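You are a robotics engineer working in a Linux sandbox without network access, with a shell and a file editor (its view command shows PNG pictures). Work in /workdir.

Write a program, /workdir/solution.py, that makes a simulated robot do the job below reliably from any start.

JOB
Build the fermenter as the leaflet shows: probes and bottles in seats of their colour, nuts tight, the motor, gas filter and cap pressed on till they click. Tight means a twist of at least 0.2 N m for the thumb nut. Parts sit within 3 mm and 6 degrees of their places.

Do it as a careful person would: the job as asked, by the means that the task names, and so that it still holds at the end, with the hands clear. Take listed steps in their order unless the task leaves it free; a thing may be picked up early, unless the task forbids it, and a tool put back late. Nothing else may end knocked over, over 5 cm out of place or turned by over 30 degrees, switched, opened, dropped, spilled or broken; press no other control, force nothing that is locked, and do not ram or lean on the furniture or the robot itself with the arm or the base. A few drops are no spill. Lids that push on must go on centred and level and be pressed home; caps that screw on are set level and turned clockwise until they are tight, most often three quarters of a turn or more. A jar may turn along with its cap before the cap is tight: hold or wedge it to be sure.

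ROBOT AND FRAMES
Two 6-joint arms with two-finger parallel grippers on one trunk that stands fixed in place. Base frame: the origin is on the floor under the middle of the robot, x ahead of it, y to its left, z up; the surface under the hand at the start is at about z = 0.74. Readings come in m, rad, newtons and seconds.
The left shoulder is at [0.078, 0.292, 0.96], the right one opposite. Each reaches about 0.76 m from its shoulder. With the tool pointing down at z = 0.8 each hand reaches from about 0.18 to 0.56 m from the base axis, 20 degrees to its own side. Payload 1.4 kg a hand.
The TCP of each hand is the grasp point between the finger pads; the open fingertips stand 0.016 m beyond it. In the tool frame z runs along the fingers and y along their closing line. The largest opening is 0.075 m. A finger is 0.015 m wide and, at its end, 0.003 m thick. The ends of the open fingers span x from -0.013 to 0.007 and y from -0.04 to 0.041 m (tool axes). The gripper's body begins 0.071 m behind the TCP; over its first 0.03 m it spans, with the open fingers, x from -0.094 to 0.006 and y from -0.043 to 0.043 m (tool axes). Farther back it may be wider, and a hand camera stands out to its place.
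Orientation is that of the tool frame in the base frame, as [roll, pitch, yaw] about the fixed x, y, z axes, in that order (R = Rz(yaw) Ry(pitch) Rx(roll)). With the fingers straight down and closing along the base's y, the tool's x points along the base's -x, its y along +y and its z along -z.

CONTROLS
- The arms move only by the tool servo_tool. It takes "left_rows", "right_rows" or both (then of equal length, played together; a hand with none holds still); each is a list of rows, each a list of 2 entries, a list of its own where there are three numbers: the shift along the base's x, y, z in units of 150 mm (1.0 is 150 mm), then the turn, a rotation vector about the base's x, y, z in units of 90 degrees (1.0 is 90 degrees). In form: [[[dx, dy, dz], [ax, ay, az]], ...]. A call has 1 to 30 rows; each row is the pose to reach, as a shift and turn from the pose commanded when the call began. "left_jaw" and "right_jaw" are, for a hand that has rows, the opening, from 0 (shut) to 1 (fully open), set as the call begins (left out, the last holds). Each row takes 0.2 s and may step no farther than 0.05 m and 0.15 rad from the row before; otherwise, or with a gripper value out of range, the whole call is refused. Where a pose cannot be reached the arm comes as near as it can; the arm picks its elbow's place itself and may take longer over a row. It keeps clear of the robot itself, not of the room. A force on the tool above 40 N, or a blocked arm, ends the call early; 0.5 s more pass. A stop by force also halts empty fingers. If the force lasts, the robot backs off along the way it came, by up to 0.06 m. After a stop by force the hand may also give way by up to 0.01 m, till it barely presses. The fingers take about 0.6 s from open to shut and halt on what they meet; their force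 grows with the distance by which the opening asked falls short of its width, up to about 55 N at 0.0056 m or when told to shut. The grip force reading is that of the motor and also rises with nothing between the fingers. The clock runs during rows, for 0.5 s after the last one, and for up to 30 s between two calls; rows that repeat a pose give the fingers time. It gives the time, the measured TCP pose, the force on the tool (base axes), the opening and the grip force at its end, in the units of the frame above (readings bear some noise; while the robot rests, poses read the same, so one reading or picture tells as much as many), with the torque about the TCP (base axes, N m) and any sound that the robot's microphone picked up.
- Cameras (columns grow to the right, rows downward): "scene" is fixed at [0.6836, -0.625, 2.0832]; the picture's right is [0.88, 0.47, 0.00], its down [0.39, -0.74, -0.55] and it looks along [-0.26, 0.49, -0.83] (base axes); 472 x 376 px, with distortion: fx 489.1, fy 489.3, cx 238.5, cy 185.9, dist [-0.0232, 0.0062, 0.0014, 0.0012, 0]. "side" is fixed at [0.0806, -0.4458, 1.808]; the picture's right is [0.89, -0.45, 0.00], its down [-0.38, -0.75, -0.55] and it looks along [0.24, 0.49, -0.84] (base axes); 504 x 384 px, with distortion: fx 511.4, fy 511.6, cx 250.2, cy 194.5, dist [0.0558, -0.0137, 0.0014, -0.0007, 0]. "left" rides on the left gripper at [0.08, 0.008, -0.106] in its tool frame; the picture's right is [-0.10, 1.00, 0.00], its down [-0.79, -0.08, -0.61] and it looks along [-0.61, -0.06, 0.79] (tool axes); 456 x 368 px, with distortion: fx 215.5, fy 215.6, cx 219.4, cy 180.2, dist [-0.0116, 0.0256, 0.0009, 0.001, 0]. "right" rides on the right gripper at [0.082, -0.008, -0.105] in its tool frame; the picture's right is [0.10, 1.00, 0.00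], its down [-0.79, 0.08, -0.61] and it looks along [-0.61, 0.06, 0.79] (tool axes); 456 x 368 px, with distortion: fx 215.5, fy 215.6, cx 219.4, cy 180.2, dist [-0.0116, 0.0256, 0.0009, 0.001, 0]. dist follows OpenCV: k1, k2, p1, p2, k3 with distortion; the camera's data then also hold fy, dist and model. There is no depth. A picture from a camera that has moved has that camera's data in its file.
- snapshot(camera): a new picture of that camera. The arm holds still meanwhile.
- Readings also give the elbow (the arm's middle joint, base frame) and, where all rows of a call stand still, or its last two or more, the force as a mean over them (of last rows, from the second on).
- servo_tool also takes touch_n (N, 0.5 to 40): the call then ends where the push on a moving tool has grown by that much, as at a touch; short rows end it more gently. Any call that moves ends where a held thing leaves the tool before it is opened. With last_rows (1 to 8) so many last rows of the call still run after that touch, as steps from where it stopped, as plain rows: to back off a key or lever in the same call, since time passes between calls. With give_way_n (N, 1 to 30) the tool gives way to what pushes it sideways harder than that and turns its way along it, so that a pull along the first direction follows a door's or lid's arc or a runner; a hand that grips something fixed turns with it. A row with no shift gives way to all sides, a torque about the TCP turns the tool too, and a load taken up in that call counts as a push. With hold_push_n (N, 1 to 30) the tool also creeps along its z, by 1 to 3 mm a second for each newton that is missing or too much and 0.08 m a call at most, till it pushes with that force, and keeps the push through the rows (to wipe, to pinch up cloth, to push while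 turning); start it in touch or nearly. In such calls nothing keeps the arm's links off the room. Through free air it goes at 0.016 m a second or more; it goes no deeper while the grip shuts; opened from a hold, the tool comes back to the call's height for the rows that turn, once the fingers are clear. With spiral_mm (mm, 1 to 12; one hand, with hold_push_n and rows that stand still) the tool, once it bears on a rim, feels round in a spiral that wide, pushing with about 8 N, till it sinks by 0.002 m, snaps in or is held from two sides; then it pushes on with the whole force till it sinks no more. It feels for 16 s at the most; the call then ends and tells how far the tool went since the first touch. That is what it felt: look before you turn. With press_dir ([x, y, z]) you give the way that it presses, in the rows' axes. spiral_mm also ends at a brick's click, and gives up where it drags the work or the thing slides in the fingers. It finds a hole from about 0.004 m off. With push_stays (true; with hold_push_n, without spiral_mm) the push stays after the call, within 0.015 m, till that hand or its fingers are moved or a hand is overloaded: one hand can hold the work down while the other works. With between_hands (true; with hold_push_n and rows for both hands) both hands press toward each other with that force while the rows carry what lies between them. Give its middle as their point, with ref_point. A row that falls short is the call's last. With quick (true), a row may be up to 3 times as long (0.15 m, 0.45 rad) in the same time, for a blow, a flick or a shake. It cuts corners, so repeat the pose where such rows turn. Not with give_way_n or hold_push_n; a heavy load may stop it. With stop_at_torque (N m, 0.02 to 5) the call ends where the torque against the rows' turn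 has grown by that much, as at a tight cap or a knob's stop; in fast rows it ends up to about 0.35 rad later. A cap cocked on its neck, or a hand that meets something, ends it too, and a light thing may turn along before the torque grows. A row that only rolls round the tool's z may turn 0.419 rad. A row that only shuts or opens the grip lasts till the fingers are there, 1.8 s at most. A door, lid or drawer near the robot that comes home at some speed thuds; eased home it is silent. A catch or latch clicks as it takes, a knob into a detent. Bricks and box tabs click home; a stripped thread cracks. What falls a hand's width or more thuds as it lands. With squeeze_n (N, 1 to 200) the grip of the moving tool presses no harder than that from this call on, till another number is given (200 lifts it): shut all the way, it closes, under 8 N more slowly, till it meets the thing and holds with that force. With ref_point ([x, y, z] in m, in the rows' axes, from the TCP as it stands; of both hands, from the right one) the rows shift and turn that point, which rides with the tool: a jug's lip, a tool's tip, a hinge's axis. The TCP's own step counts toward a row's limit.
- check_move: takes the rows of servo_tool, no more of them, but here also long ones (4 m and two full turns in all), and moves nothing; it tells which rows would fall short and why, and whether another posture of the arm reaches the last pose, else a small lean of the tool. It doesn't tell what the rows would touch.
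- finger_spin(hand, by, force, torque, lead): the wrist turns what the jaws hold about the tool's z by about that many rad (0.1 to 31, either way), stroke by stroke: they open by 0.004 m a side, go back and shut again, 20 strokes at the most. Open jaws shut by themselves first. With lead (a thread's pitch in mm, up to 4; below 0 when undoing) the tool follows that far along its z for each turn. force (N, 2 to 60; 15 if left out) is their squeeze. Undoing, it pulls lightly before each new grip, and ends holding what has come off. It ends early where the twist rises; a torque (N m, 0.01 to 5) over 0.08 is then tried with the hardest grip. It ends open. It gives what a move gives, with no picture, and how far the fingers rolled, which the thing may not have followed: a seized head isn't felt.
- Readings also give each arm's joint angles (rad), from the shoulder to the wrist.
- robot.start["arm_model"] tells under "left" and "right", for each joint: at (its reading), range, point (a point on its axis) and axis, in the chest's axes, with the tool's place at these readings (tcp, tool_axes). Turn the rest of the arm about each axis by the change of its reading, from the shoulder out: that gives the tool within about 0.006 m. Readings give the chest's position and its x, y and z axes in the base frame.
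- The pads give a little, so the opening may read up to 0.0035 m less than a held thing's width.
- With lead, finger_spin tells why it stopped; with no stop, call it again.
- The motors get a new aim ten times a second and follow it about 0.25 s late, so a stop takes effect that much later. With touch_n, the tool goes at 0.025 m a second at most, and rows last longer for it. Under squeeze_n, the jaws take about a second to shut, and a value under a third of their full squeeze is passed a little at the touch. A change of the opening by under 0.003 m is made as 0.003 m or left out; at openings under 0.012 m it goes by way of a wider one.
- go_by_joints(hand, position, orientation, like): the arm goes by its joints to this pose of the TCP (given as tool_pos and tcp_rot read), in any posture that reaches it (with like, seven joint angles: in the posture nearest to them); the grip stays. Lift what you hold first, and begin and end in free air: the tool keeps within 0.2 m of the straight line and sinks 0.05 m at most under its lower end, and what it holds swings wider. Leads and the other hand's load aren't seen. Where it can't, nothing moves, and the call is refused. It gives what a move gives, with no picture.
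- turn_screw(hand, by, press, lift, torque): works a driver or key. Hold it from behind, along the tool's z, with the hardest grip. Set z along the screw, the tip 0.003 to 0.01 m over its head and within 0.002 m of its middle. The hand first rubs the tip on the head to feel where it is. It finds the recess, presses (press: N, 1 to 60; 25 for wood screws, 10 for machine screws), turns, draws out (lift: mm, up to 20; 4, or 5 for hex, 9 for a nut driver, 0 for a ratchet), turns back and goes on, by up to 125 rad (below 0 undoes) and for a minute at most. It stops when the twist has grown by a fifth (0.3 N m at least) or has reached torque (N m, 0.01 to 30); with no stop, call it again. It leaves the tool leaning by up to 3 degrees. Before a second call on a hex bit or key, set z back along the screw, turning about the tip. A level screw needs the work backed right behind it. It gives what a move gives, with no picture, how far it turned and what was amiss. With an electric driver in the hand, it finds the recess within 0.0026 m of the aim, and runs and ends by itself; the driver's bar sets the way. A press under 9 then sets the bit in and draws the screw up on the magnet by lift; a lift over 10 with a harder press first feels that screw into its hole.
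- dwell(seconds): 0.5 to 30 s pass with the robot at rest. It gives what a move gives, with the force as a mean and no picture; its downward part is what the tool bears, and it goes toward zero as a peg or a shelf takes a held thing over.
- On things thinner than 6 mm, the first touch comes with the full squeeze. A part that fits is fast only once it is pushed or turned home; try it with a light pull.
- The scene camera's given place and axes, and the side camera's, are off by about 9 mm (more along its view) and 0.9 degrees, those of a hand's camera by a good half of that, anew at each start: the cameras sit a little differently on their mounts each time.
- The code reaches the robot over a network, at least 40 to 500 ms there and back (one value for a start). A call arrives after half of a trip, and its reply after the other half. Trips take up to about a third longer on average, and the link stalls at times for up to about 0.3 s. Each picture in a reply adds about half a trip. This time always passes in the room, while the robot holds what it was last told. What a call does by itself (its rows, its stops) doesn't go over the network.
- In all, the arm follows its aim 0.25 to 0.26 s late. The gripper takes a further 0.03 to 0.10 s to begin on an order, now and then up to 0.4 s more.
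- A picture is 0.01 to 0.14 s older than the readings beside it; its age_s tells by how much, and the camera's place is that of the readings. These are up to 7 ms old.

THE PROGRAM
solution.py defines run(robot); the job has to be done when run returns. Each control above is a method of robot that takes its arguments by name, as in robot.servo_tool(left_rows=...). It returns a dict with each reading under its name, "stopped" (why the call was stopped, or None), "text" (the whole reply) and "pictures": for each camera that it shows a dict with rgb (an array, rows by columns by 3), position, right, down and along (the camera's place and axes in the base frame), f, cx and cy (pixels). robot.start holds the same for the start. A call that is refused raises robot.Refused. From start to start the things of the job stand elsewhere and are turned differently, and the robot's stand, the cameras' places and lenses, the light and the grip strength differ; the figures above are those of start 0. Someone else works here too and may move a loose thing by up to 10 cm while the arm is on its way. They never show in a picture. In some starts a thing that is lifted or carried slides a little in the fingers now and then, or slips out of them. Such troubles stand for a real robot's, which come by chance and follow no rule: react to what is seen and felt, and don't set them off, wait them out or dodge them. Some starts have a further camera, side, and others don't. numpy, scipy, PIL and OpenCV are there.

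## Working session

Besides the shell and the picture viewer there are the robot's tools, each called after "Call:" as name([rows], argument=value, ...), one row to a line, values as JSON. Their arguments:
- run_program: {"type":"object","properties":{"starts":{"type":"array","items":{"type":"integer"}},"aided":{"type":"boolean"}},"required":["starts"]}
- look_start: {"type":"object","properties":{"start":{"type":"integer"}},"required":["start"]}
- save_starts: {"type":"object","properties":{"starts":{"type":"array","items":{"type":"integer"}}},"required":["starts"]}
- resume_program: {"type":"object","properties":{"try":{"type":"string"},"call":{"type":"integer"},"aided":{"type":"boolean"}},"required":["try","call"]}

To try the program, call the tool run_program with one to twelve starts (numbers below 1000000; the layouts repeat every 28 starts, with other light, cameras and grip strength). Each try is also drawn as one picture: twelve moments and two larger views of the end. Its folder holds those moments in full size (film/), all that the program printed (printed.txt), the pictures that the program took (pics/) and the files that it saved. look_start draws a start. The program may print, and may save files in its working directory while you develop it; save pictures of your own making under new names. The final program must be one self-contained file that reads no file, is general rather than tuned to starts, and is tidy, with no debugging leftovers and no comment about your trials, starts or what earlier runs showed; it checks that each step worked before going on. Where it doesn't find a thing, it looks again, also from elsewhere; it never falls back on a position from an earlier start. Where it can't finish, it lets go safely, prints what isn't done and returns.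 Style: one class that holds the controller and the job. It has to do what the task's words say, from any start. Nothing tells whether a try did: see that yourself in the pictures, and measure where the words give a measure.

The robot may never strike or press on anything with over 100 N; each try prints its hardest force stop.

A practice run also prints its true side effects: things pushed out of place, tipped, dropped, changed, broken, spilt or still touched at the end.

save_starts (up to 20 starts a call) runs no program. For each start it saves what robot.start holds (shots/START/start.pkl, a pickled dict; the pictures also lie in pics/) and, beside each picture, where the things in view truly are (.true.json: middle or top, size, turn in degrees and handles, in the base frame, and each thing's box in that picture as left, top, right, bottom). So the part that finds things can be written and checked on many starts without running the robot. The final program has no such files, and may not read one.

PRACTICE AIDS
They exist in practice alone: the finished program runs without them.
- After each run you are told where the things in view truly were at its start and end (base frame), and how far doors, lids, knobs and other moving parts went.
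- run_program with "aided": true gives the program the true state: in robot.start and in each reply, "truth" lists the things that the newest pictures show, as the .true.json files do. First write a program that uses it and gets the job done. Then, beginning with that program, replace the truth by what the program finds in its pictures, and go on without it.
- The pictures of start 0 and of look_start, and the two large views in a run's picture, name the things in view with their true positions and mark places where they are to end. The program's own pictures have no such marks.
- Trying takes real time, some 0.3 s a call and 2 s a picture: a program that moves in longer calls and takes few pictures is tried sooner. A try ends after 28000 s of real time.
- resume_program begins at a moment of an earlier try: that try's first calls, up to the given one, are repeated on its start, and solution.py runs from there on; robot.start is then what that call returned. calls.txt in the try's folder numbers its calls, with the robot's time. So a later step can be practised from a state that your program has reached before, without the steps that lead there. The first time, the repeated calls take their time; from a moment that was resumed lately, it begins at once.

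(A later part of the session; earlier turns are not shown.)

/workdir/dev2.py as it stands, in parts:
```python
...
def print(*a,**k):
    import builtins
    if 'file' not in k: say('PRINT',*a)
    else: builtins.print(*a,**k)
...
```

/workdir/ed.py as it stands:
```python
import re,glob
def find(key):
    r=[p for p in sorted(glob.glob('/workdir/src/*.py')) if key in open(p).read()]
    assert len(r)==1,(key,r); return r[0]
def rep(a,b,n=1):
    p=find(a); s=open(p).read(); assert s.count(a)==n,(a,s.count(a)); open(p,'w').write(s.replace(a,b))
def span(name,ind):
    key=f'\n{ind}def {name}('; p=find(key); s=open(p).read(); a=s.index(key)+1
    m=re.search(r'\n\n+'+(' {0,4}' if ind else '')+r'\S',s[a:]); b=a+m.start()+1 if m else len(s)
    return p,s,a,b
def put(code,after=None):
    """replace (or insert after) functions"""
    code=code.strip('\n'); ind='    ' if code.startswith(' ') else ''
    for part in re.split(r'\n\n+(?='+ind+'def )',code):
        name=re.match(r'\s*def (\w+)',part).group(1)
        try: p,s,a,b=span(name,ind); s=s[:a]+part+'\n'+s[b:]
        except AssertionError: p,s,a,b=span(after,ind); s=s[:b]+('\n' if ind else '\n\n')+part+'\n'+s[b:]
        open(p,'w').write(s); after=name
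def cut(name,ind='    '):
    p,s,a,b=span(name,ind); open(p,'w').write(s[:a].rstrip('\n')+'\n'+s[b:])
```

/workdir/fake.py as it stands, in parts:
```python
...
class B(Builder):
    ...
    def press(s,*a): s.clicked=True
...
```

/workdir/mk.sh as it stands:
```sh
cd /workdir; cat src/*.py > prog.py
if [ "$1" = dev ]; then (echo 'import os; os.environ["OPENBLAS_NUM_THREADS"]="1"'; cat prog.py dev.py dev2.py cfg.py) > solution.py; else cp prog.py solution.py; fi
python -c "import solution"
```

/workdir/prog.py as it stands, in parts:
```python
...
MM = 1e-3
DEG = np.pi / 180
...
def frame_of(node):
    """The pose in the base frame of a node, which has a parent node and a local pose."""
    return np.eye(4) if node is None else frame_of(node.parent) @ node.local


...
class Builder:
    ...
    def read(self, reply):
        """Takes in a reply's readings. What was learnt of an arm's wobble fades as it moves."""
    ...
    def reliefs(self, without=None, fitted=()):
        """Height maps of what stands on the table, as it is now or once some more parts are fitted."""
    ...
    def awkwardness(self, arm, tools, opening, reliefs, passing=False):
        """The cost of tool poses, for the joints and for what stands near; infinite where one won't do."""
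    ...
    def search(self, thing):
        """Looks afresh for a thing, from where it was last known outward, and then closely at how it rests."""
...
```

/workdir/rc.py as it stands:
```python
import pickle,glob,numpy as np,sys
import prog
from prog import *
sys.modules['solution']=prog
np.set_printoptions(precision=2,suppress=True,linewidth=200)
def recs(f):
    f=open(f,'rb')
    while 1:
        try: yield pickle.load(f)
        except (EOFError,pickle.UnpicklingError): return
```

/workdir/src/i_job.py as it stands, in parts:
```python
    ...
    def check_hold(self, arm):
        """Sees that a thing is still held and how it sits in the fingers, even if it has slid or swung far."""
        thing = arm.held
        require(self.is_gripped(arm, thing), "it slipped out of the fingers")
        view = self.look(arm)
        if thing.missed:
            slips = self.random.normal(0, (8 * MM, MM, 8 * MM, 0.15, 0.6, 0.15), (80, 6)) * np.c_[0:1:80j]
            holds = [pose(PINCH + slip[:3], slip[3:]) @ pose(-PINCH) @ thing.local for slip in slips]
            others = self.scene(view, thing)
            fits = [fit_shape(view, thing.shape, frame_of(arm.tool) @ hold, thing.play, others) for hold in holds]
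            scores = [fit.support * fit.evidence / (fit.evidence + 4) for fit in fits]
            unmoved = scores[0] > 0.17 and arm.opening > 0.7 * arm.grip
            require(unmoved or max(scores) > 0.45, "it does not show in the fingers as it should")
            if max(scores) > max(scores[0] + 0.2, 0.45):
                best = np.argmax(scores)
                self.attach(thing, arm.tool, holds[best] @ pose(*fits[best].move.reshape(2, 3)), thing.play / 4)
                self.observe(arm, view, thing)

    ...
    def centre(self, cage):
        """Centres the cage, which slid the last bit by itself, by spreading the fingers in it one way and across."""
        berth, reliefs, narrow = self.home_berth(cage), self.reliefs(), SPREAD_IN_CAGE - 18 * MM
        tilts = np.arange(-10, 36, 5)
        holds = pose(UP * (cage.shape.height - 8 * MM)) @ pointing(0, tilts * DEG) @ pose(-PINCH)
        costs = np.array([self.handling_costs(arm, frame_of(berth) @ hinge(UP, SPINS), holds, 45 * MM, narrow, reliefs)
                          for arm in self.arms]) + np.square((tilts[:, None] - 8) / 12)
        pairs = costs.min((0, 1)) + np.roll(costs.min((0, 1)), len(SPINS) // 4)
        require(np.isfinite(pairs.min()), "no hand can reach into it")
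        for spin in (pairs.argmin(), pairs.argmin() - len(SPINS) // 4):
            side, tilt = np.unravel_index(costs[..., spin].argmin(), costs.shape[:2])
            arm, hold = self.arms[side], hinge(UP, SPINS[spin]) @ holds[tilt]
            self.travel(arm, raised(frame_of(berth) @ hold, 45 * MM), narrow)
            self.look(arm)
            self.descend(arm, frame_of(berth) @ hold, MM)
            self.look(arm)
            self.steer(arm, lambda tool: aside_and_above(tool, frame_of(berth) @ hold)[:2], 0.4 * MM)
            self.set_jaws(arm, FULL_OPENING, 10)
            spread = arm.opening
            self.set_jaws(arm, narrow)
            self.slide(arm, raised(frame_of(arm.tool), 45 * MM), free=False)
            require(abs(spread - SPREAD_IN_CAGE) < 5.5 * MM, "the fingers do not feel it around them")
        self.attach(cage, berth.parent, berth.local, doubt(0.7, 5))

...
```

```bash
cd /workdir && awk -F'[][ ]' '$2>=86 && $2<=112' runs/033_start185/log.txt | cut -c1-220; echo ...; awk -F'[][ ]' '$2>=176 && $2<=217' runs/033_start185/log.txt | cut -c1-200
```

```text
[86 p27 214s c41]  cross l [679.8 467.3 864.5] tilt 45 hd 0 err [-2.5 -2.7 -5.7]
[87 p28 214s c41] look l cage:0.61/162/0.7
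[88 p28 216s c41]  slide err [ 0.9 -2.2  2.5] op 23.3 F [ 3.1  1.  -0.7] M [0.04, 0.03, -0.02]
[89 p28 218s c41]  dip want 2.5 dq [ 0.6  1.   1.6 -2.6 -0.5  0.4] op 23.3 F [1.5 0.3 1.5] M [-0.02, 0.02, -0.01]
[90 p28 219s c41]  steer [ 0.9 -2.3] -> [ 0.5 -0.8] 1
[91 p28 221s c41]  jaws (0,) op 4.6 F [ 1.5  1.1 -0.3] M [-0.03, 0.01, 0.04] 33.5
[92 p28 223s c41]  slide err [-0.5 -0.1 -0.2] op 4.6 F [ 0.  -0.2 -2.1] M [-0.03, -0.01, -0.01]
[93 p29 223s c41] look l cage:0.60/159/1.2
[93 p29 223s c41]  hold moved [0.3 0.1 0.5][ 9.2 -8.1  1.7] TRUE [254.3 401.7  73. ] z [ 29. 118.] tilt 0 yaw -45.0 est [253.  404.7  72.5]
[95 p29 232s c42]  cross l [406.4  70.8 965. ] tilt 45 hd -30 err [-2.5  0.2 -4.5]
[96 p30 232s c42] look l base:0.55/134/0.6 rack:0.87/107/0.3 vessel:0.52/50/0.7 cage:0.47/122/8.5 yellow:0.75/25/0.2 green :0.75/29/0.3 blue p:0.71/30/0.2 vial:0.90/38/0.7
[96 p30 232s c51]  hold moved [-0. -0. -0.][-0.  0. -0.] TRUE [ -4.8  -3.3 168. ] z [120. 217.] tilt 4 yaw -75.0 est [ -2.8  -0.5 174.2]
[97 p30 242s c51]  dip in berth [ -1.1  -5.  103.2] axis [18.8 22.9] gates [100.] want 3.5 dq [ 1.9 12.7  0.7 -0.2  1.1  2.1] op 4.4 F [-1.2  0.5 -0.4] M [-0.07, 0.02, -0.02]
[99 p30 245s c51]  steer [-1.7 -5.5] -> [-0.5 -0. ] 2
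[100 p31 245s c51] look l base:0.53/133/0.4 rack:0.87/110/0.1 vessel:0.57/53/0.1 cage:0.46/118/8.2 yellow:0.79/25/0.1 green :0.73/29/0.1 blue p:0.72/31/0.1 vial:0.91/38/0.3
[100 p31 245s c59]  hold moved [-0.  0.  0.][ 0. -0.  0.] TRUE [  0.2  -3.3 167. ] z [118. 215.] tilt 4 yaw -74.0 est [  1.6  -0.6 172.7]
[100 p31 245s c59]  steer [-0.5  0.2] -> [-0.5  0.2] 0
[101 p31 255s c59]  dip in berth [  0.7   1.4 100.8] axis [19.4  7.9] gates [100.] want 13.8 dq [-0.5 17.5 -0.4 -5.9  0.6  0.3] op 4.4 F [-3.5  2.7  3.3] M [0.04, 0.13, 0.01]
[102 p31 257s c59]  dip in berth [  2.5   2.9 109.5] axis [ 2.4 -6.1] gates [100.] want -8.5 dq [ -0.6 -21.   -1.    0.6  -2.2  -2.2] op 4.4 F [ 1.7 -0.4 -1.4] M [-0.06, 0.0, -0.01]
[103 p31 258s c59]  steer [1.2 1.8] -> [-0.4 -0.8] 1
[104 p32 258s c59] look l base:0.54/132/0.3 rack:0.86/109/0.3 vessel:0.56/52/0.3 cage:0.49/119/9.2 yellow:0.76/25/0.1 green :0.69/29/0.1 blue p:0.67/30/0.1 vial:0.92/37/0.1
[104 p32 258s c67]  hold moved [-0.  0. -0.][0. 0. 0.] TRUE [ -1.8  -3.3 167. ] z [118. 215.] tilt 4 yaw -74.0 est [  0.3  -0.6 173.3]
[104 p32 258s c67]  steer [-0.7 -1. ] -> [-0.7 -1. ] 0
[105 p32 268s c67]  dip in berth [  0.4  -0.1 100.8] axis [20.5 12.3] gates [100.] want 14.3 dq [-0.9 18.6 -0.7 -6.5  1.6 -0.8] op 4.4 F [-3.5  2.7  2.2] M [0.02, 0.09, -0.01]
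[106 p32 270s c67]  dip in berth [  1.8   1.6 109.1] axis [ 3.5 -1.7] gates [100.] want -8.5 dq [ -0.7 -20.7   0.6  -2.1   1.7   0.5] op 4.4 F [ 1.6 -1.3 -0.9] M [-0.07, 0.02, 0.0]
[106 p32 270s c67]  steer [ 0.7 -0. ] -> [ 0.7 -0. ] 0
[107 p32 272s c67]  dip in berth [  0.5   1.7 100.6] axis [21.4  9.1] gates [100.] want 16.1 dq [ 0.9 25.  -3.1 -1.1  4.1  0.9] op 4.4 F [-2.8  2.8  3. ] M [0.05, 0.1, 0.06]
[108 p32 274s c67]  dip in berth [  2.1   3.1 108.7] axis [ 6.2 -3.1] gates [100.] want -8.5 dq [  0.4 -18.4  -2.4   2.5  -0.2  -0.5] op 4.4 F [ 1.2 -1.3 -1.4] M [-0.04, 0.01, -0.01]
[109 p32 275s c67]  steer [0.9 2.9] -> [-0.9  0.3] 1
[110 p33 275s c67] look l base:0.55/137/0.3 rack:0.86/109/0.2 vessel:0.55/51/0.2 cage:0.47/120/9.8 yellow:0.77/25/0.1 green :0.70/29/0.1 blue p:0.72/30/0.1 vial:0.91/37/0.2
[110 p33 275s c74]  hold moved [-0. -0. -0.][ 0. -0. -0.] TRUE [ -1.8  -3.3 167. ] z [118. 215.] tilt 4 yaw -74.0 est [  0.6  -0.5 173.3]
[110 p33 275s c74]  steer [-0.9  0.1] -> [-0.9  0.1] 0
[111 p33 285s c74]  dip in berth [  0.3   0.3 100.8] axis [21.3 12.6] gates [100.] want 14.1 dq [ 0.8 17.2  1.1 -8.9  2.1  0.3] op 4.4 F [-2.2  3.   2. ] M [-0.01, 0.08, 0.02]
[112 p33 286s c74]  dip in berth [  2.4   2.  109.9] axis [ 3.9 -1.4] gates [100.] want -8.5 dq [  0.  -20.3  -3.1   2.2  -0.1  -1. ] op 4.4 F [ 1.8 -0.5 -1.8] M [-0.02, 0.02, 0.02]
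[112 p33 286s c74]  steer [ 0.2 -0.1] -> [ 0.2 -0.1] 0
...
[176 p44 402s c95] look l base:0.49/351/0.8 rack:0.70/15/0.3 vessel:0.84/111/0.7 cage:0.43/130/1.3 nut:0.71/20/0.2 green :0.61/9/0.1 acid b:0.67/80/0.2 vial:0.81/31/0.2
[176 p44 402s c95]   CAGE off(tool xy) [0.8 0.5] tilt 0 cage [ 0.2 -0.3 64. ] vessel [ 0.2 -1.3 67. ] est [ 1.6 -0. ]
[176 p44 402s c95]  LET GO cage True in berth [-1.2  0.4  0.5] axis [ -5.4 -10.5] TRUE [ 0.2 -0.3 64. ] z [ 20. 108.] tilt 0 yaw -60.0 est [-0.5  1.1 66. ]
[178 p44 407s c96]  cross l [429.7 109.7 889.6] tilt 15 hd -15 err [-1.8 -2.1 -1.6]
[179 p45 407s c96] look l base:0.49/465/0.3 rack:0.81/125/0.3 vessel:0.76/106/0.4 cage:0.44/124/0.3 yellow:0.81/31/0.2 green :0.71/37/0.2 blue p:0.69/41/0.2 vial:0.80/44/0.3
[179 p45 407s c96]   CAGE off(tool xy) [0.3 1. ] tilt 0 cage [ 0.2 -0.3 64. ] vessel [ 0.2 -1.3 67. ] est [1.2 1. ]
[180 p45 410s c96]  slide err [ 1.4 -2.2  3.1] op 51.3 F [1.2 0.  0.2] M [0.04, 0.0, -0.02]
[181 p45 412s c96]  dip want 3.1 dq [ 2.9  0.7  2.5 -1.7  1.6  0. ] op 51.3 F [-1.4  1.2 -0.1] M [-0.01, -0.03, -0.03]
[183 p45 414s c96]  steer [ 1.  -1.8] -> [ 0.9 -0.2] 2
[184 p45 415s c96]  dip want 2.8 dq [ 0.6  2.1  0.7 -0.9 -0.6 -0.2] op 51.3 F [-1.4  1.3 -0.1] M [0.0, -0.03, 0.0]
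[185 p46 415s c96] look l base:0.52/502/0.9 rack:0.85/81/0.9 vessel:0.59/86/0.7 cage:0.40/108/0.3 yellow:0.77/21/0.1 green :0.78/46/0.2 blue p:0.78/38/0.3 motor:0.77/17/0.6 vial:0.78/10/0.3
[185 p46 415s c96]   CAGE off(tool xy) [0.3 1. ] tilt 0 cage [ 0.2 -0.3 64. ] vessel [ 0.2 -1.3 67. ] est [1.3 1.1]
[188 p46 420s c96]  steer [ 1.  -0.2] -> [0.4 0. ] 3
[189 p46 421s c96]  jaws (0.075,) op 75.0 F [0.4 1.  0.3] M [-0.01, 0.0, -0.04] 0.0
[190 p46 423s c96]  jaws (0.051000000000000004,) op 51.0 F [-0.7 -0.1 -0.6] M [-0.02, 0.03, -0.03] 0.0
[191 p46 425s c96]  slide err [-0.3 -0.  -1.3] op 51.0 F [0.7 0.1 0.3] M [0.0, 0.01, 0.01]
[191 p46 425s c96] PRINT cage: the fingers do not feel it around them
[192 p46 427s c96]  jaws (0.055999999999999994,) op 56.1 F [0.2 0.1 0.2] M [0.0, -0.01, 0.01] 0.1
[194 p47 429s c97] look l base:0.55/382/0.5 rack:0.83/147/0.3 vessel:0.79/118/0.1 cage:0.39/121/0.4 yellow:0.76/24/0.1 green :0.72/32/0.2 blue p:0.69/32/0.1 vial:0.85/44/0.2
[194 p47 429s c97]   CAGE off(tool xy) [0.3 1. ] tilt 0 cage [ 0.2 -0.3 64. ] vessel [ 0.2 -1.3 67. ] est [1.2 1. ]
[194 p47 429s c97] RECOVERED True TRUE [ 0.2 -0.3 64. ] z [ 20. 108.] tilt 0 yaw -60.0 est [-0.4  0.8 65.5]
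[196 p47 435s c97]  cross l [431.5 105.8 889.1] tilt 15 hd 60 err [-1.   0.5 -2. ]
[197 p48 435s c97] look l base:0.49/352/0.7 vessel:0.78/114/0.7 cage:0.35/121/0.4 ring:0.85/73/0.9
[197 p48 435s c97]   CAGE off(tool xy) [-0.8  0.5] tilt 0 cage [ 0.2 -0.3 64. ] vessel [ 0.2 -1.3 67. ] est [-0.7  1.6]
[198 p48 438s c97]  slide err [ 2.2 -1.2  2.3] op 51.0 F [-0.1 -0.5  0.6] M [0.02, -0.02, 0.01]
[199 p48 440s c97]  dip want 2.3 dq [-0.   1.5 -0.4 -1.1 -0.  -0. ] op 51.0 F [-2.2 -0.2  0. ] M [-0.05, -0.04, 0.0]
[200 p48 441s c97]  steer [ 2.4 -1.3] -> [ 0.6 -0.3] 1
[201 p49 441s c98] look l base:0.47/364/0.5 vessel:0.65/96/0.6 cage:0.46/94/1.9 ring:0.79/57/0.4
[201 p49 441s c98]   CAGE off(tool xy) [-0.8  0.5] tilt 0 cage [ 0.2 -0.3 64. ] vessel [ 0.2 -1.3 67. ] est [ 1.1 -0.8]
[202 p49 443s c98]  steer [ 0.7 -0.3] -> [-0.3  0.2] 1
[203 p49 444s c98]  jaws (0.075,) op 73.3 F [-0.4 -0.1  0.3] M [-0.01, -0.04, -0.01] 0.0
[204 p49 446s c98]  jaws (0.051000000000000004,) op 50.6 F [-0.2 -0.5 -0.4] M [-0.02, -0.02, -0.01] 0.0
[205 p49 448s c98]  slide err [-0.6  0.2 -2. ] op 50.6 F [ 1.4 -1.4 -0.2] M [-0.02, -0.01, 0.03]
[206 p49 454s c98]  cross l [430.2 110.2 889.1] tilt 15 hd -30 err [-0.5 -0.6 -0.3]
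[207 p50 454s c98] look l base:0.50/456/0.4 rack:0.79/66/0.1 vessel:0.79/113/0.3 cage:0.45/127/1.1 yellow:0.50/7/0.1 green :0.63/12/0.2 blue p:0.63/33/0.1 acid b:0.71/14/0.4 vial:0.83/42/0.2
[207 p50 454s c98]   CAGE off(tool xy) [0. 0.] tilt 0 cage [ 0.2 -1.3 64. ] vessel [ 0.2 -1.3 67. ] est [ 1.2 -0.1]
[208 p50 457s c98]  slide err [ 0.5 -2.2  0.9] op 50.6 F [ 0.6 -0.2 -0.6] M [0.0, -0.02, 0.0]
[210 p50 460s c98]  steer [ 0.5 -2.2] -> [-0.8  0.5] 2
[211 p51 460s c99] look l base:0.53/481/0.9 rack:0.72/50/0.2 vessel:0.61/82/0.7 cage:0.38/109/0.4 blue p:0.59/15/0.1 acid b:0.44/12/0.7 vial:0.84/47/0.1
[211 p51 460s c99]   CAGE off(tool xy) [0. 0.] tilt 0 cage [ 0.2 -1.3 64. ] vessel [ 0.2 -1.3 67. ] est [ 1.4 -0.3]
[214 p51 464s c99]  steer [-1.2  0.5] -> [-0.1 -0. ] 3
[215 p51 466s c99]  jaws (0.075,) op 72.6 F [-0.7 -1.   0.3] M [-0.02, -0.01, 0.0] 0.2
[216 p51 467s c99]  jaws (0.051000000000000004,) op 50.6 F [-0.3 -0.1 -0.4] M [0.06, 0.04, -0.01] 0.0
[217 p51 469s c99]  slide err [-0.1 -0.  -1.1] op 50.6 F [ 0.   1.  -0.1] M [0.04, -0.02, -0.01]
[217 p51 469s c99] ==== STEP 2 ring
[217 p51 469s c99] plan ring left cost 3.1 [375.4 393.  760.5] tilt 10 hd 15 0.029 home
```

```bash
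cd /workdir; for d in runs/030* runs/032* runs/033*; do echo -n "$(basename $d) "; grep "jaws (0.075,)" $d/log.txt | sed 's/.* op \([0-9.]*\).*/\1/' | tr '\n' ' '; echo; done; cat dev2.py | head -80; cat fk.sh
```

```text
030_start140 71.8 72.2 
030_start141 73.4 72.0 
030_start142 72.2 71.2 
030_start143 71.1 70.4 
030_start145 71.8 73.5 
030_start147 75.0 74.7 74.7 74.7 74.7 
030_start148 75.0 75.0 75.0 75.0 75.0 75.0 74.7 
030_start151 70.9 73.8 
030_start155 71.9 73.2 
030_start156 73.1 70.6 
030_start159 70.4 72.2 
030_start164 71.8 68.8 
032_start175 75.1 71.4 72.4 
033_start185 75.0 73.3 72.6 
033_start203 73.4 71.3 
033_start213 72.4 71.5 
033_start231 75.0 74.4 71.7 
033_start259 74.2 69.6 
033_start287 71.4 71.4 
def tr(s,thing):
    T=[t for t in (D.last.get('truth') or []) if t['name']==TRUE.get(thing.name)]
    if not T: return ''
    c=apply(frame_of(thing),(0,0,thing.shape.height/2)); t=min(T,key=lambda t:length(c-t['centre']))
    return f"TRUE {(np.array(t['handles'][0] if thing.name=='head' and 0 else t['centre'])-D.B)*1e3} z {np.array(t['foot_top_z'])*1e3-740} tilt {t['tilt']} yaw {t['yaw']} est {apply(inverse(frame_of(s.base)),c)*1e3}"
def att(T): z=T[:3,2]; return f'{T[:3,3]*1e3} tilt {np.arccos(-z[2])/DEG:.0f} hd {np.arctan2(-T[0,1],T[1,1])/DEG:.0f}'
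def six(T): return f'{T[:3,3]*1e3}{rotation_vector(T)*1e3}'
def arm_state(a): return f'op {a.opening*1e3:.1f} F {np.array(a.force)} M {a.moment}'
@patch('prepare')
def _(old,s,*a):
    r=old(s,*a)
    for a in s.arms: say(a.name,'off',a.offsets*1e3,'stand',(apply(a.stand.local,a.chain.points[0])-a.chain.points[0])*1e3,rotation_vector(a.stand.local)*1e3,'flange',six(a.flange.local),'drag',a.drag.ravel())
    say('base',six(frame_of(s.base)),'rack',s.rack.local[:3,3]*1e3,'leaflet',six(s.leaflet.local)); return r
@patch('assemble')
def _(old,s):
    dump(s,'stateA.pkl'); say('==== ASSEMBLE')
    if STOP==0: raise SystemExit
    if before(s): return
    old(s); say('==== ALL DONE'); after(s)
@patch('persist')
def _(old,s,thing,action,*a):
    if action.__name__!='fit': return old(s,thing,action,*a)
    if thing.done: return
    i=s.parts.index(thing); dump(s,f'state{i}.pkl'); say('==== STEP',i,thing.name)
    if i>=STOP: raise SystemExit
    D.t0=D.t
    try: return old(s,thing,action,*a)
    except (RuntimeError,TimeoutError) as e:
        say('PRINT GAVE UP',thing.name)
        if i<4: raise SystemExit
        D.t0=1e9; s.retire()
@patch('carry')
def _(old,s,thing,m,*a):
    say('plan',thing.name,m.arm.name,f'cost {m.cost:.1f}','held' if m.arm.held else att(frame_of(thing)@m.hold),m.opening,'home' if m.berth.home else frame_of(m.berth)[:3,3]*1e3); return old(s,thing,m,*a)
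@patch('turn')
def _(old,s,arm,tools,opening=None,**k):
    r=old(s,arm,tools,opening,**k)
    if not opening: say(' turned',opening,apply(frame_of(arm.tool)-tools[-1],PINCH)*1e3,f'q6 {arm.joints[5]:.3f}',(arm.aim-arm.joints)*1e3,arm_state(arm),D.reply[arm.name+'_finger_force'])
    return r
@patch('screw')
def _(old,s,nut,*a):
    say('screw',s.parts.index(nut),a); r=old(s,nut,*a); say('SCREWED',r,s.place_in(s.home_berth(nut),nut)*1e3,tr(s,nut),'| head',tr(s,s.parts[3])); return r
@patch('recover')
def _(old,s,thing,*a):
    r=old(s,thing,*a); say('RECOVERED',thing.known,tr(s,thing)); return r
def print(*a,**k):
    import builtins
    if 'file' not in k: say('PRINT',*a)
    else: builtins.print(*a,**k)
@patch('slide')
def _(old,s,arm,goal,*a,**k):
    r=old(s,arm,goal,*a,**k); say(' slide err',(frame_of(arm.tool)-goal)[:3,3]*1e3,arm_state(arm)); return r
@patch('cross')
def _(old,s,arm,goal,*a,**k):
    r=old(s,arm,goal,*a,**k); say(' cross',arm.name[0],att(goal),'err',(frame_of(arm.tool)-goal)[:3,3]*1e3); return r
@patch('steer')
def _(old,s,arm,miss,*a,**k):
    m=miss(frame_of(arm.tool)); c=D.calls; r=old(s,arm,miss,*a,**k); say(' steer',m*1e3,'->',miss(frame_of(arm.tool))*1e3,D.calls-c); return r
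@patch('set_jaws')
def _(old,s,arm,*a,**k):
    r=old(s,arm,*a,**k); say(' jaws',a[:1],arm_state(arm),D.reply[arm.name+'_finger_force']); return r
@patch('bring')
def _(old,s,arm,berth,*a): D.berth=berth; return old(s,arm,berth,*a)
def inb(s,t): P=inverse(frame_of(D.berth))@frame_of(t); return f'in berth {P[:3,3]*1e3} axis {P[:2,2]*1e3}'
@patch('dip')
def _(old,s,arm,*a):
    q=arm.joints; r=old(s,arm,*a); say(' dip',*((inb(s,arm.held),'gates',np.array([e for _,e in D.berth.gates])*1e3) if arm.held else ()),f'want {a[1]*1e3:.1f}','dq',(arm.joints-q)*1e3,arm_state(arm)); return r
@patch('press')
def _(old,s,arm,*a):
    r=old(s,arm,*a); say(' press',a,s.clicked,inb(s,arm.held) if arm.held else '',arm_state(arm)); return r
@patch('check_hold')
def _(old,s,arm,*a):
    t=arm.held; l=t.local; r=old(s,arm,*a); say(' hold moved',six(pose(-PINCH)@t.local@inverse(l)@pose(PINCH)),tr(s,t)); return r
@patch('let_go')
def _(old,s,arm,*a):
    t=arm.held; r=old(s,arm,*a); say(' LET GO',t.name,t.seen,inb(s,t),tr(s,t)); return r
def resumed(s): s.assemble()
@patch('plan_fishing')
def _(old,s,nut):
    f=old(s,nut); say('FISH',f and (f.probe.name,f.move.arm.name,round(f.move.cost),round(f.cost),(frame_of(f.end)-frame_of(nut))[:2,3]*1e3)); return f
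cd /workdir; (python fake.py "list($1)[::2]" > /tmp/a.txt 2>&1 &  python fake.py "list($1)[1::2]" > /tmp/b.txt 2>&1; wait); cat /tmp/a.txt /tmp/b.txt | sort -s -n | cut -c1-330
```

```bash
cd /workdir && cat > p_tmp.py <<'EOF'
from ed import *
rep('cage.shape.height - 8 * MM','cage.shape.height - 12 * MM')
rep('''            if max(scores) > max(scores[0] + 0.2, 0.45):
                best = np.argmax(scores)
''','''            best = np.argmax(scores) if max(scores) > scores[0] + 0.2 else 0
            if scores[best] > 0.44:
''')
EOF
python p_tmp.py; rm p_tmp.py; cat cg3.py; sed -n 1,60p fake.py | cut -c1-220
```

```text
from rc import *
import re
rows=[]
for d in sorted(sum((glob.glob(f"runs/{r}_*") for r in sys.argv[1:]),[])):
    prev=None; cur=None
    try: t=open(d+'/log.txt').read()
    except: continue
    for l in recs(d+'/looks.pkl'):
        if l['held']==5 and prev and prev['held']!=5:
            T=[x for x in l['truth'] or [] if x['name']=='baffle cage']
            j=re.findall(rf' p{prev["n"]} .*jaws \(0,\) op (\S+).* (\S+)\n',t)
            if not T or not j: prev=l; continue
            C=l['things'][5][1]; H=inverse(l['tool'])@C; top=apply(H,UP*.0868)
            r=-np.sign(top[1])*unit(np.array([0,1,0])-H[:3,2]*H[1,2]); p=(top+r*.0465)*1e3
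            w=l['tool'][:3,:3]@r; az=(np.arctan2(w[1],w[0])/DEG-T[0]['yaw'])%360
            rows.append((az,d[5:].replace('_start','/'),l['n'],float(j[-1][0]),float(j[-1][1]),np.arccos(-l['tool'][2,2])/DEG,p[0],p[2],H[1,2]*np.sign(top[1])*1e3))
        prev=l
        if l['held']==7: break
pickle.dump(rows,open('v/cg3.pkl','wb'))
import cv2
im=np.full((900,1600,3),255,np.uint8)
for k,(name,f,lo,hi) in enumerate([('az%60',lambda r:(r[0]+30)%60-30,-30,30),('az%72',lambda r:(r[0]+36)%72-36,-36,36),('az%30',lambda r:r[0]%30,0,30),('az%22.5',lambda r:r[0]%22.5,0,22.5),('az%20',lambda r:r[0]%20,0,20),('az%15',lambda r:r[0]%15,0,15),('z',lambda r:r[7],0,14),('x',lambda r:r[6],-8,6)]):
    x0,y0=k%4*400,k//4*450; cv2.rectangle(im,(x0+10,y0+10),(x0+390,y0+440),(0,0,0)); cv2.putText(im,f'{name} {lo}..{hi}',(x0+20,y0+30),0,.6,(0,0,0))
    for r in rows: cv2.circle(im,(int(x0+10+380*(f(r)-lo)/(hi-lo)),int(y0+440-(r[3]-3)*90)),int(3+abs(r[8])/15),(0,0,255) if r[4]<40 else (255,0,0),-1 if abs(r[8])>60 else 1)
cv2.imwrite('v/a.png',im); print(len(rows))
"""offline planner smoke test: fake.py 'range(28)'"""
import os; os.environ["OPENBLAS_NUM_THREADS"]="1"
import sys,pickle,time,traceback
from prog import *
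from lay import truth
np.set_printoptions(precision=1,suppress=True,linewidth=200)
TRUE={'vessel':'culture vessel','cage':'baffle cage','ring':'sealing ring','head':'fermenter head','nut':'thumb nut','stirrer':'stirrer','green tube':'green gas tube','black tube':'black sampling tube','blue probe':'blue
class Refused(Exception): pass
import __main__,prog; __main__.Refused=Refused; sys.modules["solution"]=prog
LAG=np.array([0.004, 0.018, 0.012, 0.011, 0.011, 0.011])
class Fake:
    class Refused(Exception): pass
    def __init__(s,st):
        s.start=pickle.load(open(f'shots/{st}/start.pkl','rb')); s.ch={h:make_chain(s.start['arm_model'][h],s.start['chest position']) for h in HANDS}
        s.q={h:s.ch[h].at.copy() for h in HANDS}; s.aim=dict(s.q); s.op={h:.075 for h in HANDS}; s.t=0; s.n=0; s.m=0
    def reply(s):
        o=dict(stopped=None,text='click',time_s=s.t); s.n+=1
        for h in HANDS:
            T=forward(s.ch[h],s.q[h]); o.update({h+'_tool_pos':T[:3,3],h+'_tcp_rot':Rotation.from_matrix(T[:3,:3]).as_euler('xyz'),h+'_joint angles':np.insert(s.q[h],2,0),h+'_opening':s.op[h],h+'_ft_force':[0,0,0],h+'_mo
        return o
    def go_by_joints(s,hand,position,orientation,like=None):
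        s.aim[hand]=backward(s.ch[hand],pose(position,Rotation.from_euler('xyz',orientation).as_matrix())); return s.reply()
    def servo_tool(s,**k):
        for h in HANDS:
            if h+'_rows' in k:
                T0=P=forward(s.ch[h],s.aim[h]); assert 1<=len(k[h+'_rows'])<=30
                for d,w in k[h+'_rows']:
                    T=pose(T0[:3,3]+np.array(d)*.15,pose(turn=np.array(w)*np.pi/2)[:3,:3]@T0[:3,:3]); S=inverse(P)@T; P=T; m=3 if k.get('quick') else 1
                    assert length(S[:3,3])<=.05*m and length(rotation_vector(S))<=.15*m
                    s.aim[h]=backward(s.ch[h],T); s.q[h]=np.clip(s.q[h],s.aim[h]-LAG,s.aim[h]+LAG); s.t+=.2
                if h+'_jaw' in k: s.op[h]=k[h+'_jaw']*.075 or s.width
        s.t+=.8; return s.reply()
class B(Builder):
    pics=0; worst=0
    def look(s,arm,*a,**k):
        s.pics+=1
        for t in s.things: t.seen=True; t.missed=False
    def aims_for(s,arm,joints,ways=0.,push=0.): return joints+ways*LAG
    def press(s,*a): s.clicked=True
    def tighten(s,nuts): pass
    def run_down(s,thing):
        m=s.plan_stroke(thing); s.note+=f'T{m.arm.name[0]}{m.sweep/DEG:.0f}'; thing.local=raised(thing.local,-.0075)
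    def glide(s,arm,path,stride,opening=None,*a,**k):
        if stride>.03:
            R=even_rows(arm.chain,[arm.joints,*path],.01); h=s.hazard(arm,R,(opening or arm.opening),s.reliefs(),True)
            if h.max()>=20: s.note+=f' !{h.max():.0f}[{arm.name[0]} {arm.held and arm.held.name} {h.argmax()}/{len(h)} {s.tools_at(arm,R[h.argmax()])[:3,3]*1e3} op{(opening or arm.opening)*1e3:.0f}]'
        return super().glide(arm,path,stride,opening,*a,**k)
    def carry(s,thing,m):
        s.robot.width=m.width
        if m.cost>SHOW or not m.berth.home: s.note+=f" {thing.name[:3]}{m.arm.name[0].upper()}{np.arccos(-m.hold[2,2])/DEG:.0f}:{m.cost:.0f}{'' if m.berth.home else '>'}"
        return super().carry(thing,m)
    def fish(s,nut):
        s.robot.width=.0176; f=s.plan_fishing(nut); s.note+=f' FISH {f and (f.probe.name,f.move.arm.name,round(f.move.cost),round(f.cost),(frame_of(f.end)-frame_of(nut))[:2,3]*1e3)}'; return super().fish(nut)
    def search(s,t):
        t.known=True; F=frame_of(t)
        if -.5<F[2,2]<-.1: t.local=inverse(frame_of(t.parent))@pose((*apply(F,t.shape.centre)[:2],.74))@hinge(UP,np.arctan2(F[1,2],F[0,2]))@t.part.lies[0]
    def persist(s,p,action):
        try: action(p)
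        except RuntimeError as e:
            s.note+=f' FAIL({p.name}: {e})'; h=s.home_berth(p); s.attach(p,h.parent,h.local,0); p.done=p.placed=True
```

```bash
cd /workdir && cat > hm3.py <<'EOF'
import glob,re,sys
# looks in check_hold in which the held thing was rejected although support > .42
for d in sorted(sum((glob.glob(f"runs/{r}_*") for r in sys.argv[1:]),[])):
    try: L=open(d+'/log.txt').read().split('\n')
    except: continue
    name=None
    for i,l in enumerate(L):
        m=re.search(r'\] plan (.*?) (left|right)',l)
        if m: name=m[1][:6]
        if 'hold moved' in l and 'look' in L[i-1]:
            for m in re.finditer(re.escape(name)+r':([\d.]+)/(\d+)/([\d.]+)',L[i-1]):
                s,e,sh=map(float,m.groups())
                if not (s>.36 and s>min(.34+.02*sh,.54)) and e>14 and name!='nut': print(d[5:],l[:14],name,s,e,sh,l[l.index('hold moved')+10:][:130])
EOF
python hm3.py 026 028 030 032 033 | cut -c1-200 | head -50
```

```text
026_start101 [97 p29 296s c cage 0.27 153.0 0.7  [ 0. -0. -0.][ 0.   0.  -0.1] TRUE [ 0.2  0.7 87. ] z [ 42. 133.] tilt 1 yaw -68.0 est [ 0.3  1.5 88.2]
026_start101 [621 p122 1675 green  0.33 49.0 0.2  [ 0. -0.  0.][0. 0. 0.] TRUE [ 12.2  31.7 236. ] z [163. 309.] tilt 2 yaw 137.0 est [ 13.5  33.1 237. ]
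026_start101 [931 p180 2321 filter 0.24 20.0 0.4  [-0.  0. -0.][-0.  0. -0.] 
026_start101 [934 p181 2332 filter 0.23 46.0 0.9  [-0.  0. -0.][-0.  0. -0.] 
026_start101 [937 p182 2341 filter 0.24 47.0 0.9  [-0.  0. -0.][-0.  0. -0.] 
026_start101 [941 p183 2352 filter 0.25 47.0 0.9  [-1.6  1.7  1.7][185.  254.9 -26.4] 
026_start104 [766 p143 1622 filter 0.3 55.0 0.5  [-0.  0.  0.][-0. -0. -0.] 
026_start107 [964 p243 2882 filter 0.33 57.0 0.3  [-0.  0.  0.][-0.  0.  0.] 
026_start108 [86 p29 208s c cage 0.22 161.0 0.2  [0. 0. 0.][0.  0.1 0. ] TRUE [-3.8  0.7 86. ] z [ 42. 131.] tilt 1 yaw 180.0 est [-4.  -0.2 86.8]
026_start108 [394 p87 928s  yellow 0.31 48.0 0.3  [-0. -0. -0.][ 0. -0. -0.] TRUE [-28.7 -27.3 211. ] z [151. 271.] tilt 2 yaw -77.0 est [-30.4 -26.3 210.2]
026_start108 [397 p88 935s  yellow 0.29 48.0 0.4  [ 0. -0.  0.][-0.  0. -0.] TRUE [-27.7 -20.3 222. ] z [162. 283.] tilt 3 yaw -76.0 est [-28.8 -19.6 221.5]
026_start108 [637 p129 1380 filter 0.35 55.0 0.9  [ 0.  0. -0.][ 0. -0.  0.] 
026_start109 [838 p224 2016 filter 0.25 49.0 1.0  [0. 0. 0.][ 0. -0.  0.] 
026_start109 [893 p237 2188 filter 0.34 33.0 0.1  [-0. -0. -0.][ 0.  -0.  -0.1] 
026_start110 [83 p24 194s c cage 0.33 120.0 0.7  [ 0. -0.  0.][ 0.   0.1 -0.1] TRUE [ 0.3 -0.3 88. ] z [ 43. 133.] tilt 1 yaw -102.0 est [ 0.8  0.2 89.3]
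026_start84 [83 p28 198s c cage 0.32 144.0 0.4  [0. 0. 0.][0.  0.1 0. ] TRUE [-1.7  0.7 87. ] z [ 42. 132.] tilt 1 yaw 118.0 est [-1.4  0.4 87.8]
026_start89 [751 p148 1558 filter 0.33 49.0 1.1  [ 0. -0.  0.][ 0. -0.  0.] 
026_start89 [753 p149 1569 filter 0.35 55.0 1.0  [ 0. -0.  0.][ 0. -0.  0.] 
026_start89 [756 p150 1578 filter 0.29 54.0 1.0  [ 0. -0.  0.][ 0. -0.  0.] 
026_start92 [722 p137 1696 cap 0.33 18.0 0.0  [-0.  0. -0.][-0. -0.  0.] 
026_start92 [725 p138 1702 cap 0.3 18.0 0.1  [ 0. -0.  0.][ 0.  0. -0.] 
026_start94 [879 p161 1704 alkali 0.35 73.0 0.1  [-0. -0.  0.][ 0.  0. -0.] TRUE [  59.3 -111.3   83. ] z [ 44. 121.] tilt 1 yaw -131.0 est [  60.7 -110.1   83.1]
026_start98 [1077 p193 210 filter 0.33 49.0 0.4  [ 0. -0.  0.][ 0. -0. -0.] 
026_start98 [1084 p195 212 filter 0.36 51.0 0.1  [ 0.2  0.  -0.4][ 1.1 -8.3 -0.8] 
028_start112 [79 p24 170s c cage 0.35 152.0 0.4  [0. 0. 0.][0.  0.1 0. ] TRUE [-1.7 -1.3 89. ] z [ 44. 133.] tilt 1 yaw 119.0 est [-1.2 -0.9 88.9]
028_start123 [612 p97 1203s blue p 0.27 37.0 0.6  [ 0.  0. -0.][-0. -0.  0.] TRUE [ 100.2 -338.4  203. ] z [133. 273.] tilt 0 yaw -90.0 est [ 101.8 -338.6  202.5]
028_start123 [614 p98 1213s blue p 0.26 36.0 0.4  [ 0.  0. -0.][-0. -0.  0.] TRUE [-30.8  22.7 221. ] z [151. 292.] tilt 2 yaw -46.0 est [-30.7  22.6 222.2]
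028_start123 [618 p99 1222s blue p 0.26 37.0 0.5  [ 0.  0. -0.][-0. -0.  0.] TRUE [-27.7  22.7 225. ] z [154. 295.] tilt 1 yaw -46.0 est [-28.2  23.2 225.1]
028_start125 [74 p21 165s c cage 0.08 229.0 3.8  [2.1 1.4 0.6][ 235.6  -83.  -196.4] TRUE [245.3 404.7  64. ] z [  0. 127.] tilt 19 yaw -139.0 est [244.1 406.4  62.9]
028_start125 [506 p92 1054s green  0.27 82.0 0.6  [10.3 -0.   9.1][29.1 88.8 13.6] TRUE [  98.2 -294.4  195. ] z [121. 268.] tilt 2 yaw -86.0 est [  96.  -294.6  195.6]
028_start125 [739 p130 1452 filter 0.31 53.0 0.5  [0. 0. 0.][-0.  0. -0.] 
028_start127 [893 p138 1867 filter 0.35 57.0 0.5  [0. 0. 0.][-0.  0.  0.] 
028_start129 [104 p34 282s  cage 0.27 149.0 0.8  [-0. -0. -0.][-0.  -0.1 -0.1] TRUE [-1.8  1.6 88. ] z [ 43. 133.] tilt 1 yaw -80.0 est [-1.   2.2 89. ]
028_start129 [827 p135 1617 filter 0.23 40.0 0.8  [0. 0. 0.][0. 0. 0.] 
028_start136 [89 p32 236s c cage 0.36 166.0 0.3  [ 0. -0.  0.][-0.  0.  0.] TRUE [ -2.8  -0.3 177. ] z [132. 222.] tilt 1 yaw -179.0 est [ -3.6  -0.6 179.9]
028_start136 [101 p34 261s  cage 0.22 152.0 0.6  [0. 0. 0.][-0.   0.1  0. ] TRUE [-0.8 -0.3 89. ] z [ 44. 134.] tilt 1 yaw -180.0 est [-1.1 -1.2 89.7]
028_start136 [862 p163 1802 filter 0.33 57.0 0.6  [ 0. -0.  0.][-0.  0.  0.] 
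028_start136 [864 p164 1815 filter 0.3 51.0 0.7  [ 0. -0.  0.][-0.  0.  0.] 
028_start136 [867 p165 1824 filter 0.28 50.0 0.6  [ 0. -0.  0.][-0.  0.  0.] 
030_start143 [94 p30 228s c cage 0.24 127.0 0.4  [ 0. -0.  0.][-0.   0.1  0.1] TRUE [-0.7 -0.3 88. ] z [ 43. 133.] tilt 1 yaw -18.0 est [-1.5 -0.5 88.4]
030_start147 [114 p39 307s  cage 0.12 103.0 0.1  [-0. -0. -0.][-0. -0. -0.] TRUE [-40.8 -69.3 159. ] z [ 84. 234.] tilt 80 yaw 137.0 est [ -2.4   2.1 176.6]
030_start147 [120 p40 324s  cage 0.1 102.0 0.1  [-0.  0. -0.][-0. -0. -0.] TRUE [-38.8 -72.3 160. ] z [ 85. 235.] tilt 80 yaw 137.0 est [  0.6  -1.5 177.8]
030_start147 [131 p41 347s  cage 0.11 103.0 0.2  [-0.  0.  0.][0. 0. 0.] TRUE [-33.8 -77.3 159. ] z [ 85. 234.] tilt 83 yaw 142.0 est [  7.2  -4.8 175. ]
030_start147 [158 p42 390s  cage 0.1 104.0 0.1  [0. 0. 0.][0. 0. 0.] TRUE [-26.7 -81.3 159. ] z [ 84. 234.] tilt 83 yaw 143.0 est [ 14.   -8.4 174.4]
030_start147 [188 p43 438s  cage 0.08 102.0 0.2  [ 0. -0. -0.][-0.  0. -0.] TRUE [-36.8 -73.3 161. ] z [ 86. 236.] tilt 81 yaw 138.0 est [  2.1  -1.7 177.7]
030_start147 [218 p44 484s  cage 0.12 105.0 0.4  [-0. -0. -0.][-0. -0. -0.] TRUE [-29.8 -79.3 159. ] z [ 84. 234.] tilt 82 yaw 142.0 est [  9.5  -6.  174.3]
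030_start164 [118 p39 320s  cage 0.24 145.0 0.4  [ 0.  0. -0.][0.  0.1 0.1] TRUE [-0.8 -0.3 88. ] z [ 44. 133.] tilt 1 yaw 179.0 est [-1.5 -0.4 89.2]
032_start175 [108 p36 304s  cage 0.27 149.0 0.7  [ 0. -0. -0.][-0.1  0.  -0. ] TRUE [ 2.2 -0.3 94. ] z [ 50. 139.] tilt 1 yaw 94.0 est [ 2.7  0.5 95.2]
033_start185 [96 p30 232s c cage 0.47 122.0 8.5  [-0. -0. -0.][-0.  0. -0.] TRUE [ -4.8  -3.3 168. ] z [120. 217.] tilt 4 yaw -75.0 est [ -2.8  -0.5 174.2]
033_start185 [100 p31 245s  cage 0.46 118.0 8.2  [-0.  0.  0.][ 0. -0.  0.] TRUE [  0.2  -3.3 167. ] z [118. 215.] tilt 4 yaw -74.0 est [  1.6  -0.6 172.7]
```

```bash
cd /workdir && ./mk.sh && sed -n 60,100p fake.py | cut -c1-260
```

```text
            s.note+=f' FAIL({p.name}: {e})'; h=s.home_berth(p); s.attach(p,h.parent,h.local,0); p.done=p.placed=True
            for a in s.arms: a.held=None
SHOW=12
def setup(st):
    b=B(Fake(st)); b.note=''; T=truth(st); B0=np.array([t for t in T if 'yellow' in t['name']][0]['centre'])+(-.10025,.24835,-.09)
    b.base.local=pose(B0); b.attach(b.rack,b.base,pose((.10025,-.24835,0)),0); b.attach(b.leaflet,b.base,pose((.245,.07 if st!=3 and max(t['centre'][0]-B0[0] for t in T if t['centre'][1]>B0[1])<.2 else 0,0)),0)
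    b.base.known=b.rack.known=b.leaflet.known=True
    import glob
    real=glob.glob(f'runs/0[12]?_start{st}/stateA.pkl'); real=real and {t.name:t.local[:3,3] if t.part else t.local for t in pickle.load(open(max(real),'rb'))[0]['things']}
    if real: b.leaflet.local=real['leaflet']
    for p in sorted(b.parts,key=lambda p:p.name in('motor','cap','filter')):
        t=next((t for t in T if t['name']==TRUE.get(p.name)),None)
        if t:
            T.remove(t); F=pose((*t['centre'][:2],t['foot_top_z'][0]))
            if p.name=='head': F=F@hinge(UP,(t['yaw']+90)*DEG)@pose((-.0136,0,0))
            if t['tilt']>45: F=pose((*t['centre'][:2],.74))@hinge(UP,(t['yaw']-90)*DEG)@p.part.lies[0]
        elif real: F=pose((*(B0+real[p.name])[:2],.74))
        else:
            R=b.reliefs()[...,-1]
            while 1:
                F=pose(B0+b.random.uniform((-.17,-.5,0),(.2,.1,0)))
                if heights_at(R,F[:3,3]+np.array([[.015,0,0],[-.015,0,0],[0,.015,0],[0,-.015,0]])).max()<.741: break
        par=b.rack if F[2,3]>.75 and F[2,2]>.9 else b.base; b.attach(p,par,inverse(frame_of(par))@F,0); p.known=True
    return b
if __name__=='__main__':
  for st in eval(sys.argv[1]):
    b=setup(st); t0=time.time()
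    b.assemble()
    print(st,frame_of(b.base)[:2,3]*1e3,f'{b.robot.t:.0f}s {b.robot.n}c {b.pics}p cpu{time.time()-t0:.0f}',b.note,flush=True)
```

```bash
cd /workdir && python - <<'EOF'
s=open('fake.py').read()
s=s.replace("    def press(s,*a): s.clicked=True\n","""    def press(s,*a): s.clicked=True
    def set_jaws(s,arm,opening,squeeze=200):
        super().set_jaws(arm,opening,squeeze)
        if squeeze==10: arm.opening=.069; s.note+=f' C{arm.name[0]}{s.awkwardness(arm,frame_of(arm.tool)[None],.051,s.reliefs())[0]:.1f}/{np.arccos(-frame_of(arm.tool)[2,2])/DEG:.0f}'
""")
open('fake.py','w').write(s)
EOF
time ./fk.sh "range(28)"
```

```text
0 [380.8 200.3] 744s 318c 104p cpu26  Cl1.5/15 Cl1.4/15Tl180Tl180Tl180 conR55:14
1 [380.8 150.3] 799s 336c 108p cpu26  Cl1.5/15 Cl1.4/15Tl180Tl180Tl180 conR50:14 capR20:11>
2 [430.8  50.3] 785s 338c 116p cpu34  Cr1.3/15 Cl3.1/10Tl120 FISH ('yellow probe', 'right', 4, 9, array([ 13.9, -78.8]))Tl180Tr180 bluR55:13 filR5:13>
3 [380.8  50.3] 775s 331c 108p cpu27  Cr3.1/10 Cl3.3/15Tl150Tl180Tl180 filR15:14>
4 [380.8 100.3] 788s 334c 108p cpu27  Cr1.3/15 Cl3.1/10Tl180Tl180Tl180 aciR5:8>
5 [330.8  50.3] 740s 319c 104p cpu25  Cr1.3/15 Cl3.1/10Tl180Tl180Tr180
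6 [330.8  50.3] 794s 333c 108p cpu26  Cr1.3/15 Cl3.1/10Tl180Tl180Tr180 filR10:12>
7 [430.8 200.3] 870s 370c 122p cpu32  !500[l None 0/78 [403.8 161.8 889.7] op51] Cl3.1/5 Cl1.3/15Tl150 FISH ('black tube', 'right', 6, 17, array([50.,  0.])) nutR45:18>Tl180Tl180 greL55:18 blaR55:15 conR30:17>
8 [330.8 100.3] 850s 349c 116p cpu33  nutL5:8> Cr1.4/15 Cl1.3/15Tl180Tl180Tr180 filR5:13> aciR90:25>
9 [380.8 100.3] 820s 345c 108p cpu25  Cr1.3/15 Cl3.1/10Tl180Tl180Tr180 conR35:13 filR15:14>
10 [380.8  50.3] 748s 322c 104p cpu22  Cr3.1/10 Cl3.3/15Tl150Tl180Tr180
11 [430.8   0.3] 703s 313c 104p cpu20  Cr1.3/15 Cl3.1/10Tl105Tl180Tr180
12 [380.8 200.3] 790s 336c 108p cpu25  Cl1.5/15 Cl1.4/15Tl180Tl180Tl180 conR55:14 filR10:13>
13 [380.8 100.3] 771s 329c 108p cpu25  Cr1.3/15 Cl3.1/10Tl180Tl180Tr180 aciR5:8>
14 [330.8 100.3] 753s 319c 104p cpu21  Cr1.3/15 Cl3.1/10Tl180Tl180Tl180
15 [330.8   0.3] 783s 331c 109p cpu30  Cr1.3/15 Cl3.1/10Tr165 nutR19:34Tr180Tr180 stiR78:15 filR10:13>
16 [430.8 150.3] 857s 363c 119p cpu30  Cl1.5/15 Cl3.1/10Tl150Tl180Tl180 greR55:17 bluR45:15 conR25:24> conL45:16 capR0:11> aciR15:8>
17 [430.8 100.3] 778s 336c 108p cpu24  !500[l None 0/34 [403.7  61.6 890.6] op51] Cl1.3/15 Cl3.1/5Tl135Tl180Tl180 greR45:16 bluR40:14 conR50:15 filR50:19>
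18 [330.8 200.3] 813s 348c 119p cpu38  nutL10:7> Cl1.5/15 Cl3.1/5Tl180Tl180 nutL9:31Tl180 conR15:14> filR15:13>
19 [330.8   0.3] 798s 338c 112p cpu33  nutL5:10> Cr1.3/15 Cl3.1/10Tl165Tr180Tr180 filR20:14>
20 [380.8 100.3] 802s 341c 108p cpu29  Cr1.3/15 Cl3.1/10Tl180Tl180Tl180 aciR5:9>
21 [430.8  50.3] 779s 330c 108p cpu28  Cr1.3/15 Cl3.1/10Tl120Tl180Tr180 bluR35:13 capR45:16 filR5:12>
22 [380.8 100.3] 718s 309c 104p cpu28  Cr1.3/15 Cl3.1/10Tl180Tl180Tr180
23 [380.8  50.3] 789s 337c 108p cpu32  Cr3.1/10 Cl3.3/15Tl150Tl180Tr180 aciR35:11>
24 [430.8  50.3] 737s 313c 105p cpu27  Cr1.3/15 Cl3.1/10Tl120Tl180Tr180 bluR35:13
25 [380.8  50.3] 763s 325c 108p cpu28  Cr3.1/10 Cl3.3/15Tl150Tl180Tr180 aciR15:8>
26 [380.8 150.3] 770s 332c 110p cpu27  Cl1.5/15 Cl1.4/15Tl180Tl180Tl180 conR20:16>
27 [330.8 150.3] 755s 326c 108p cpu34  nutR10:17> !20[r None 94/97 [192.7  96.6 814.3] op45] Cl1.5/15 Cl3.1/10Tl180Tl180Tl180
real	6m34.289s
user	12m32.903s
sys	0m9.263s
```

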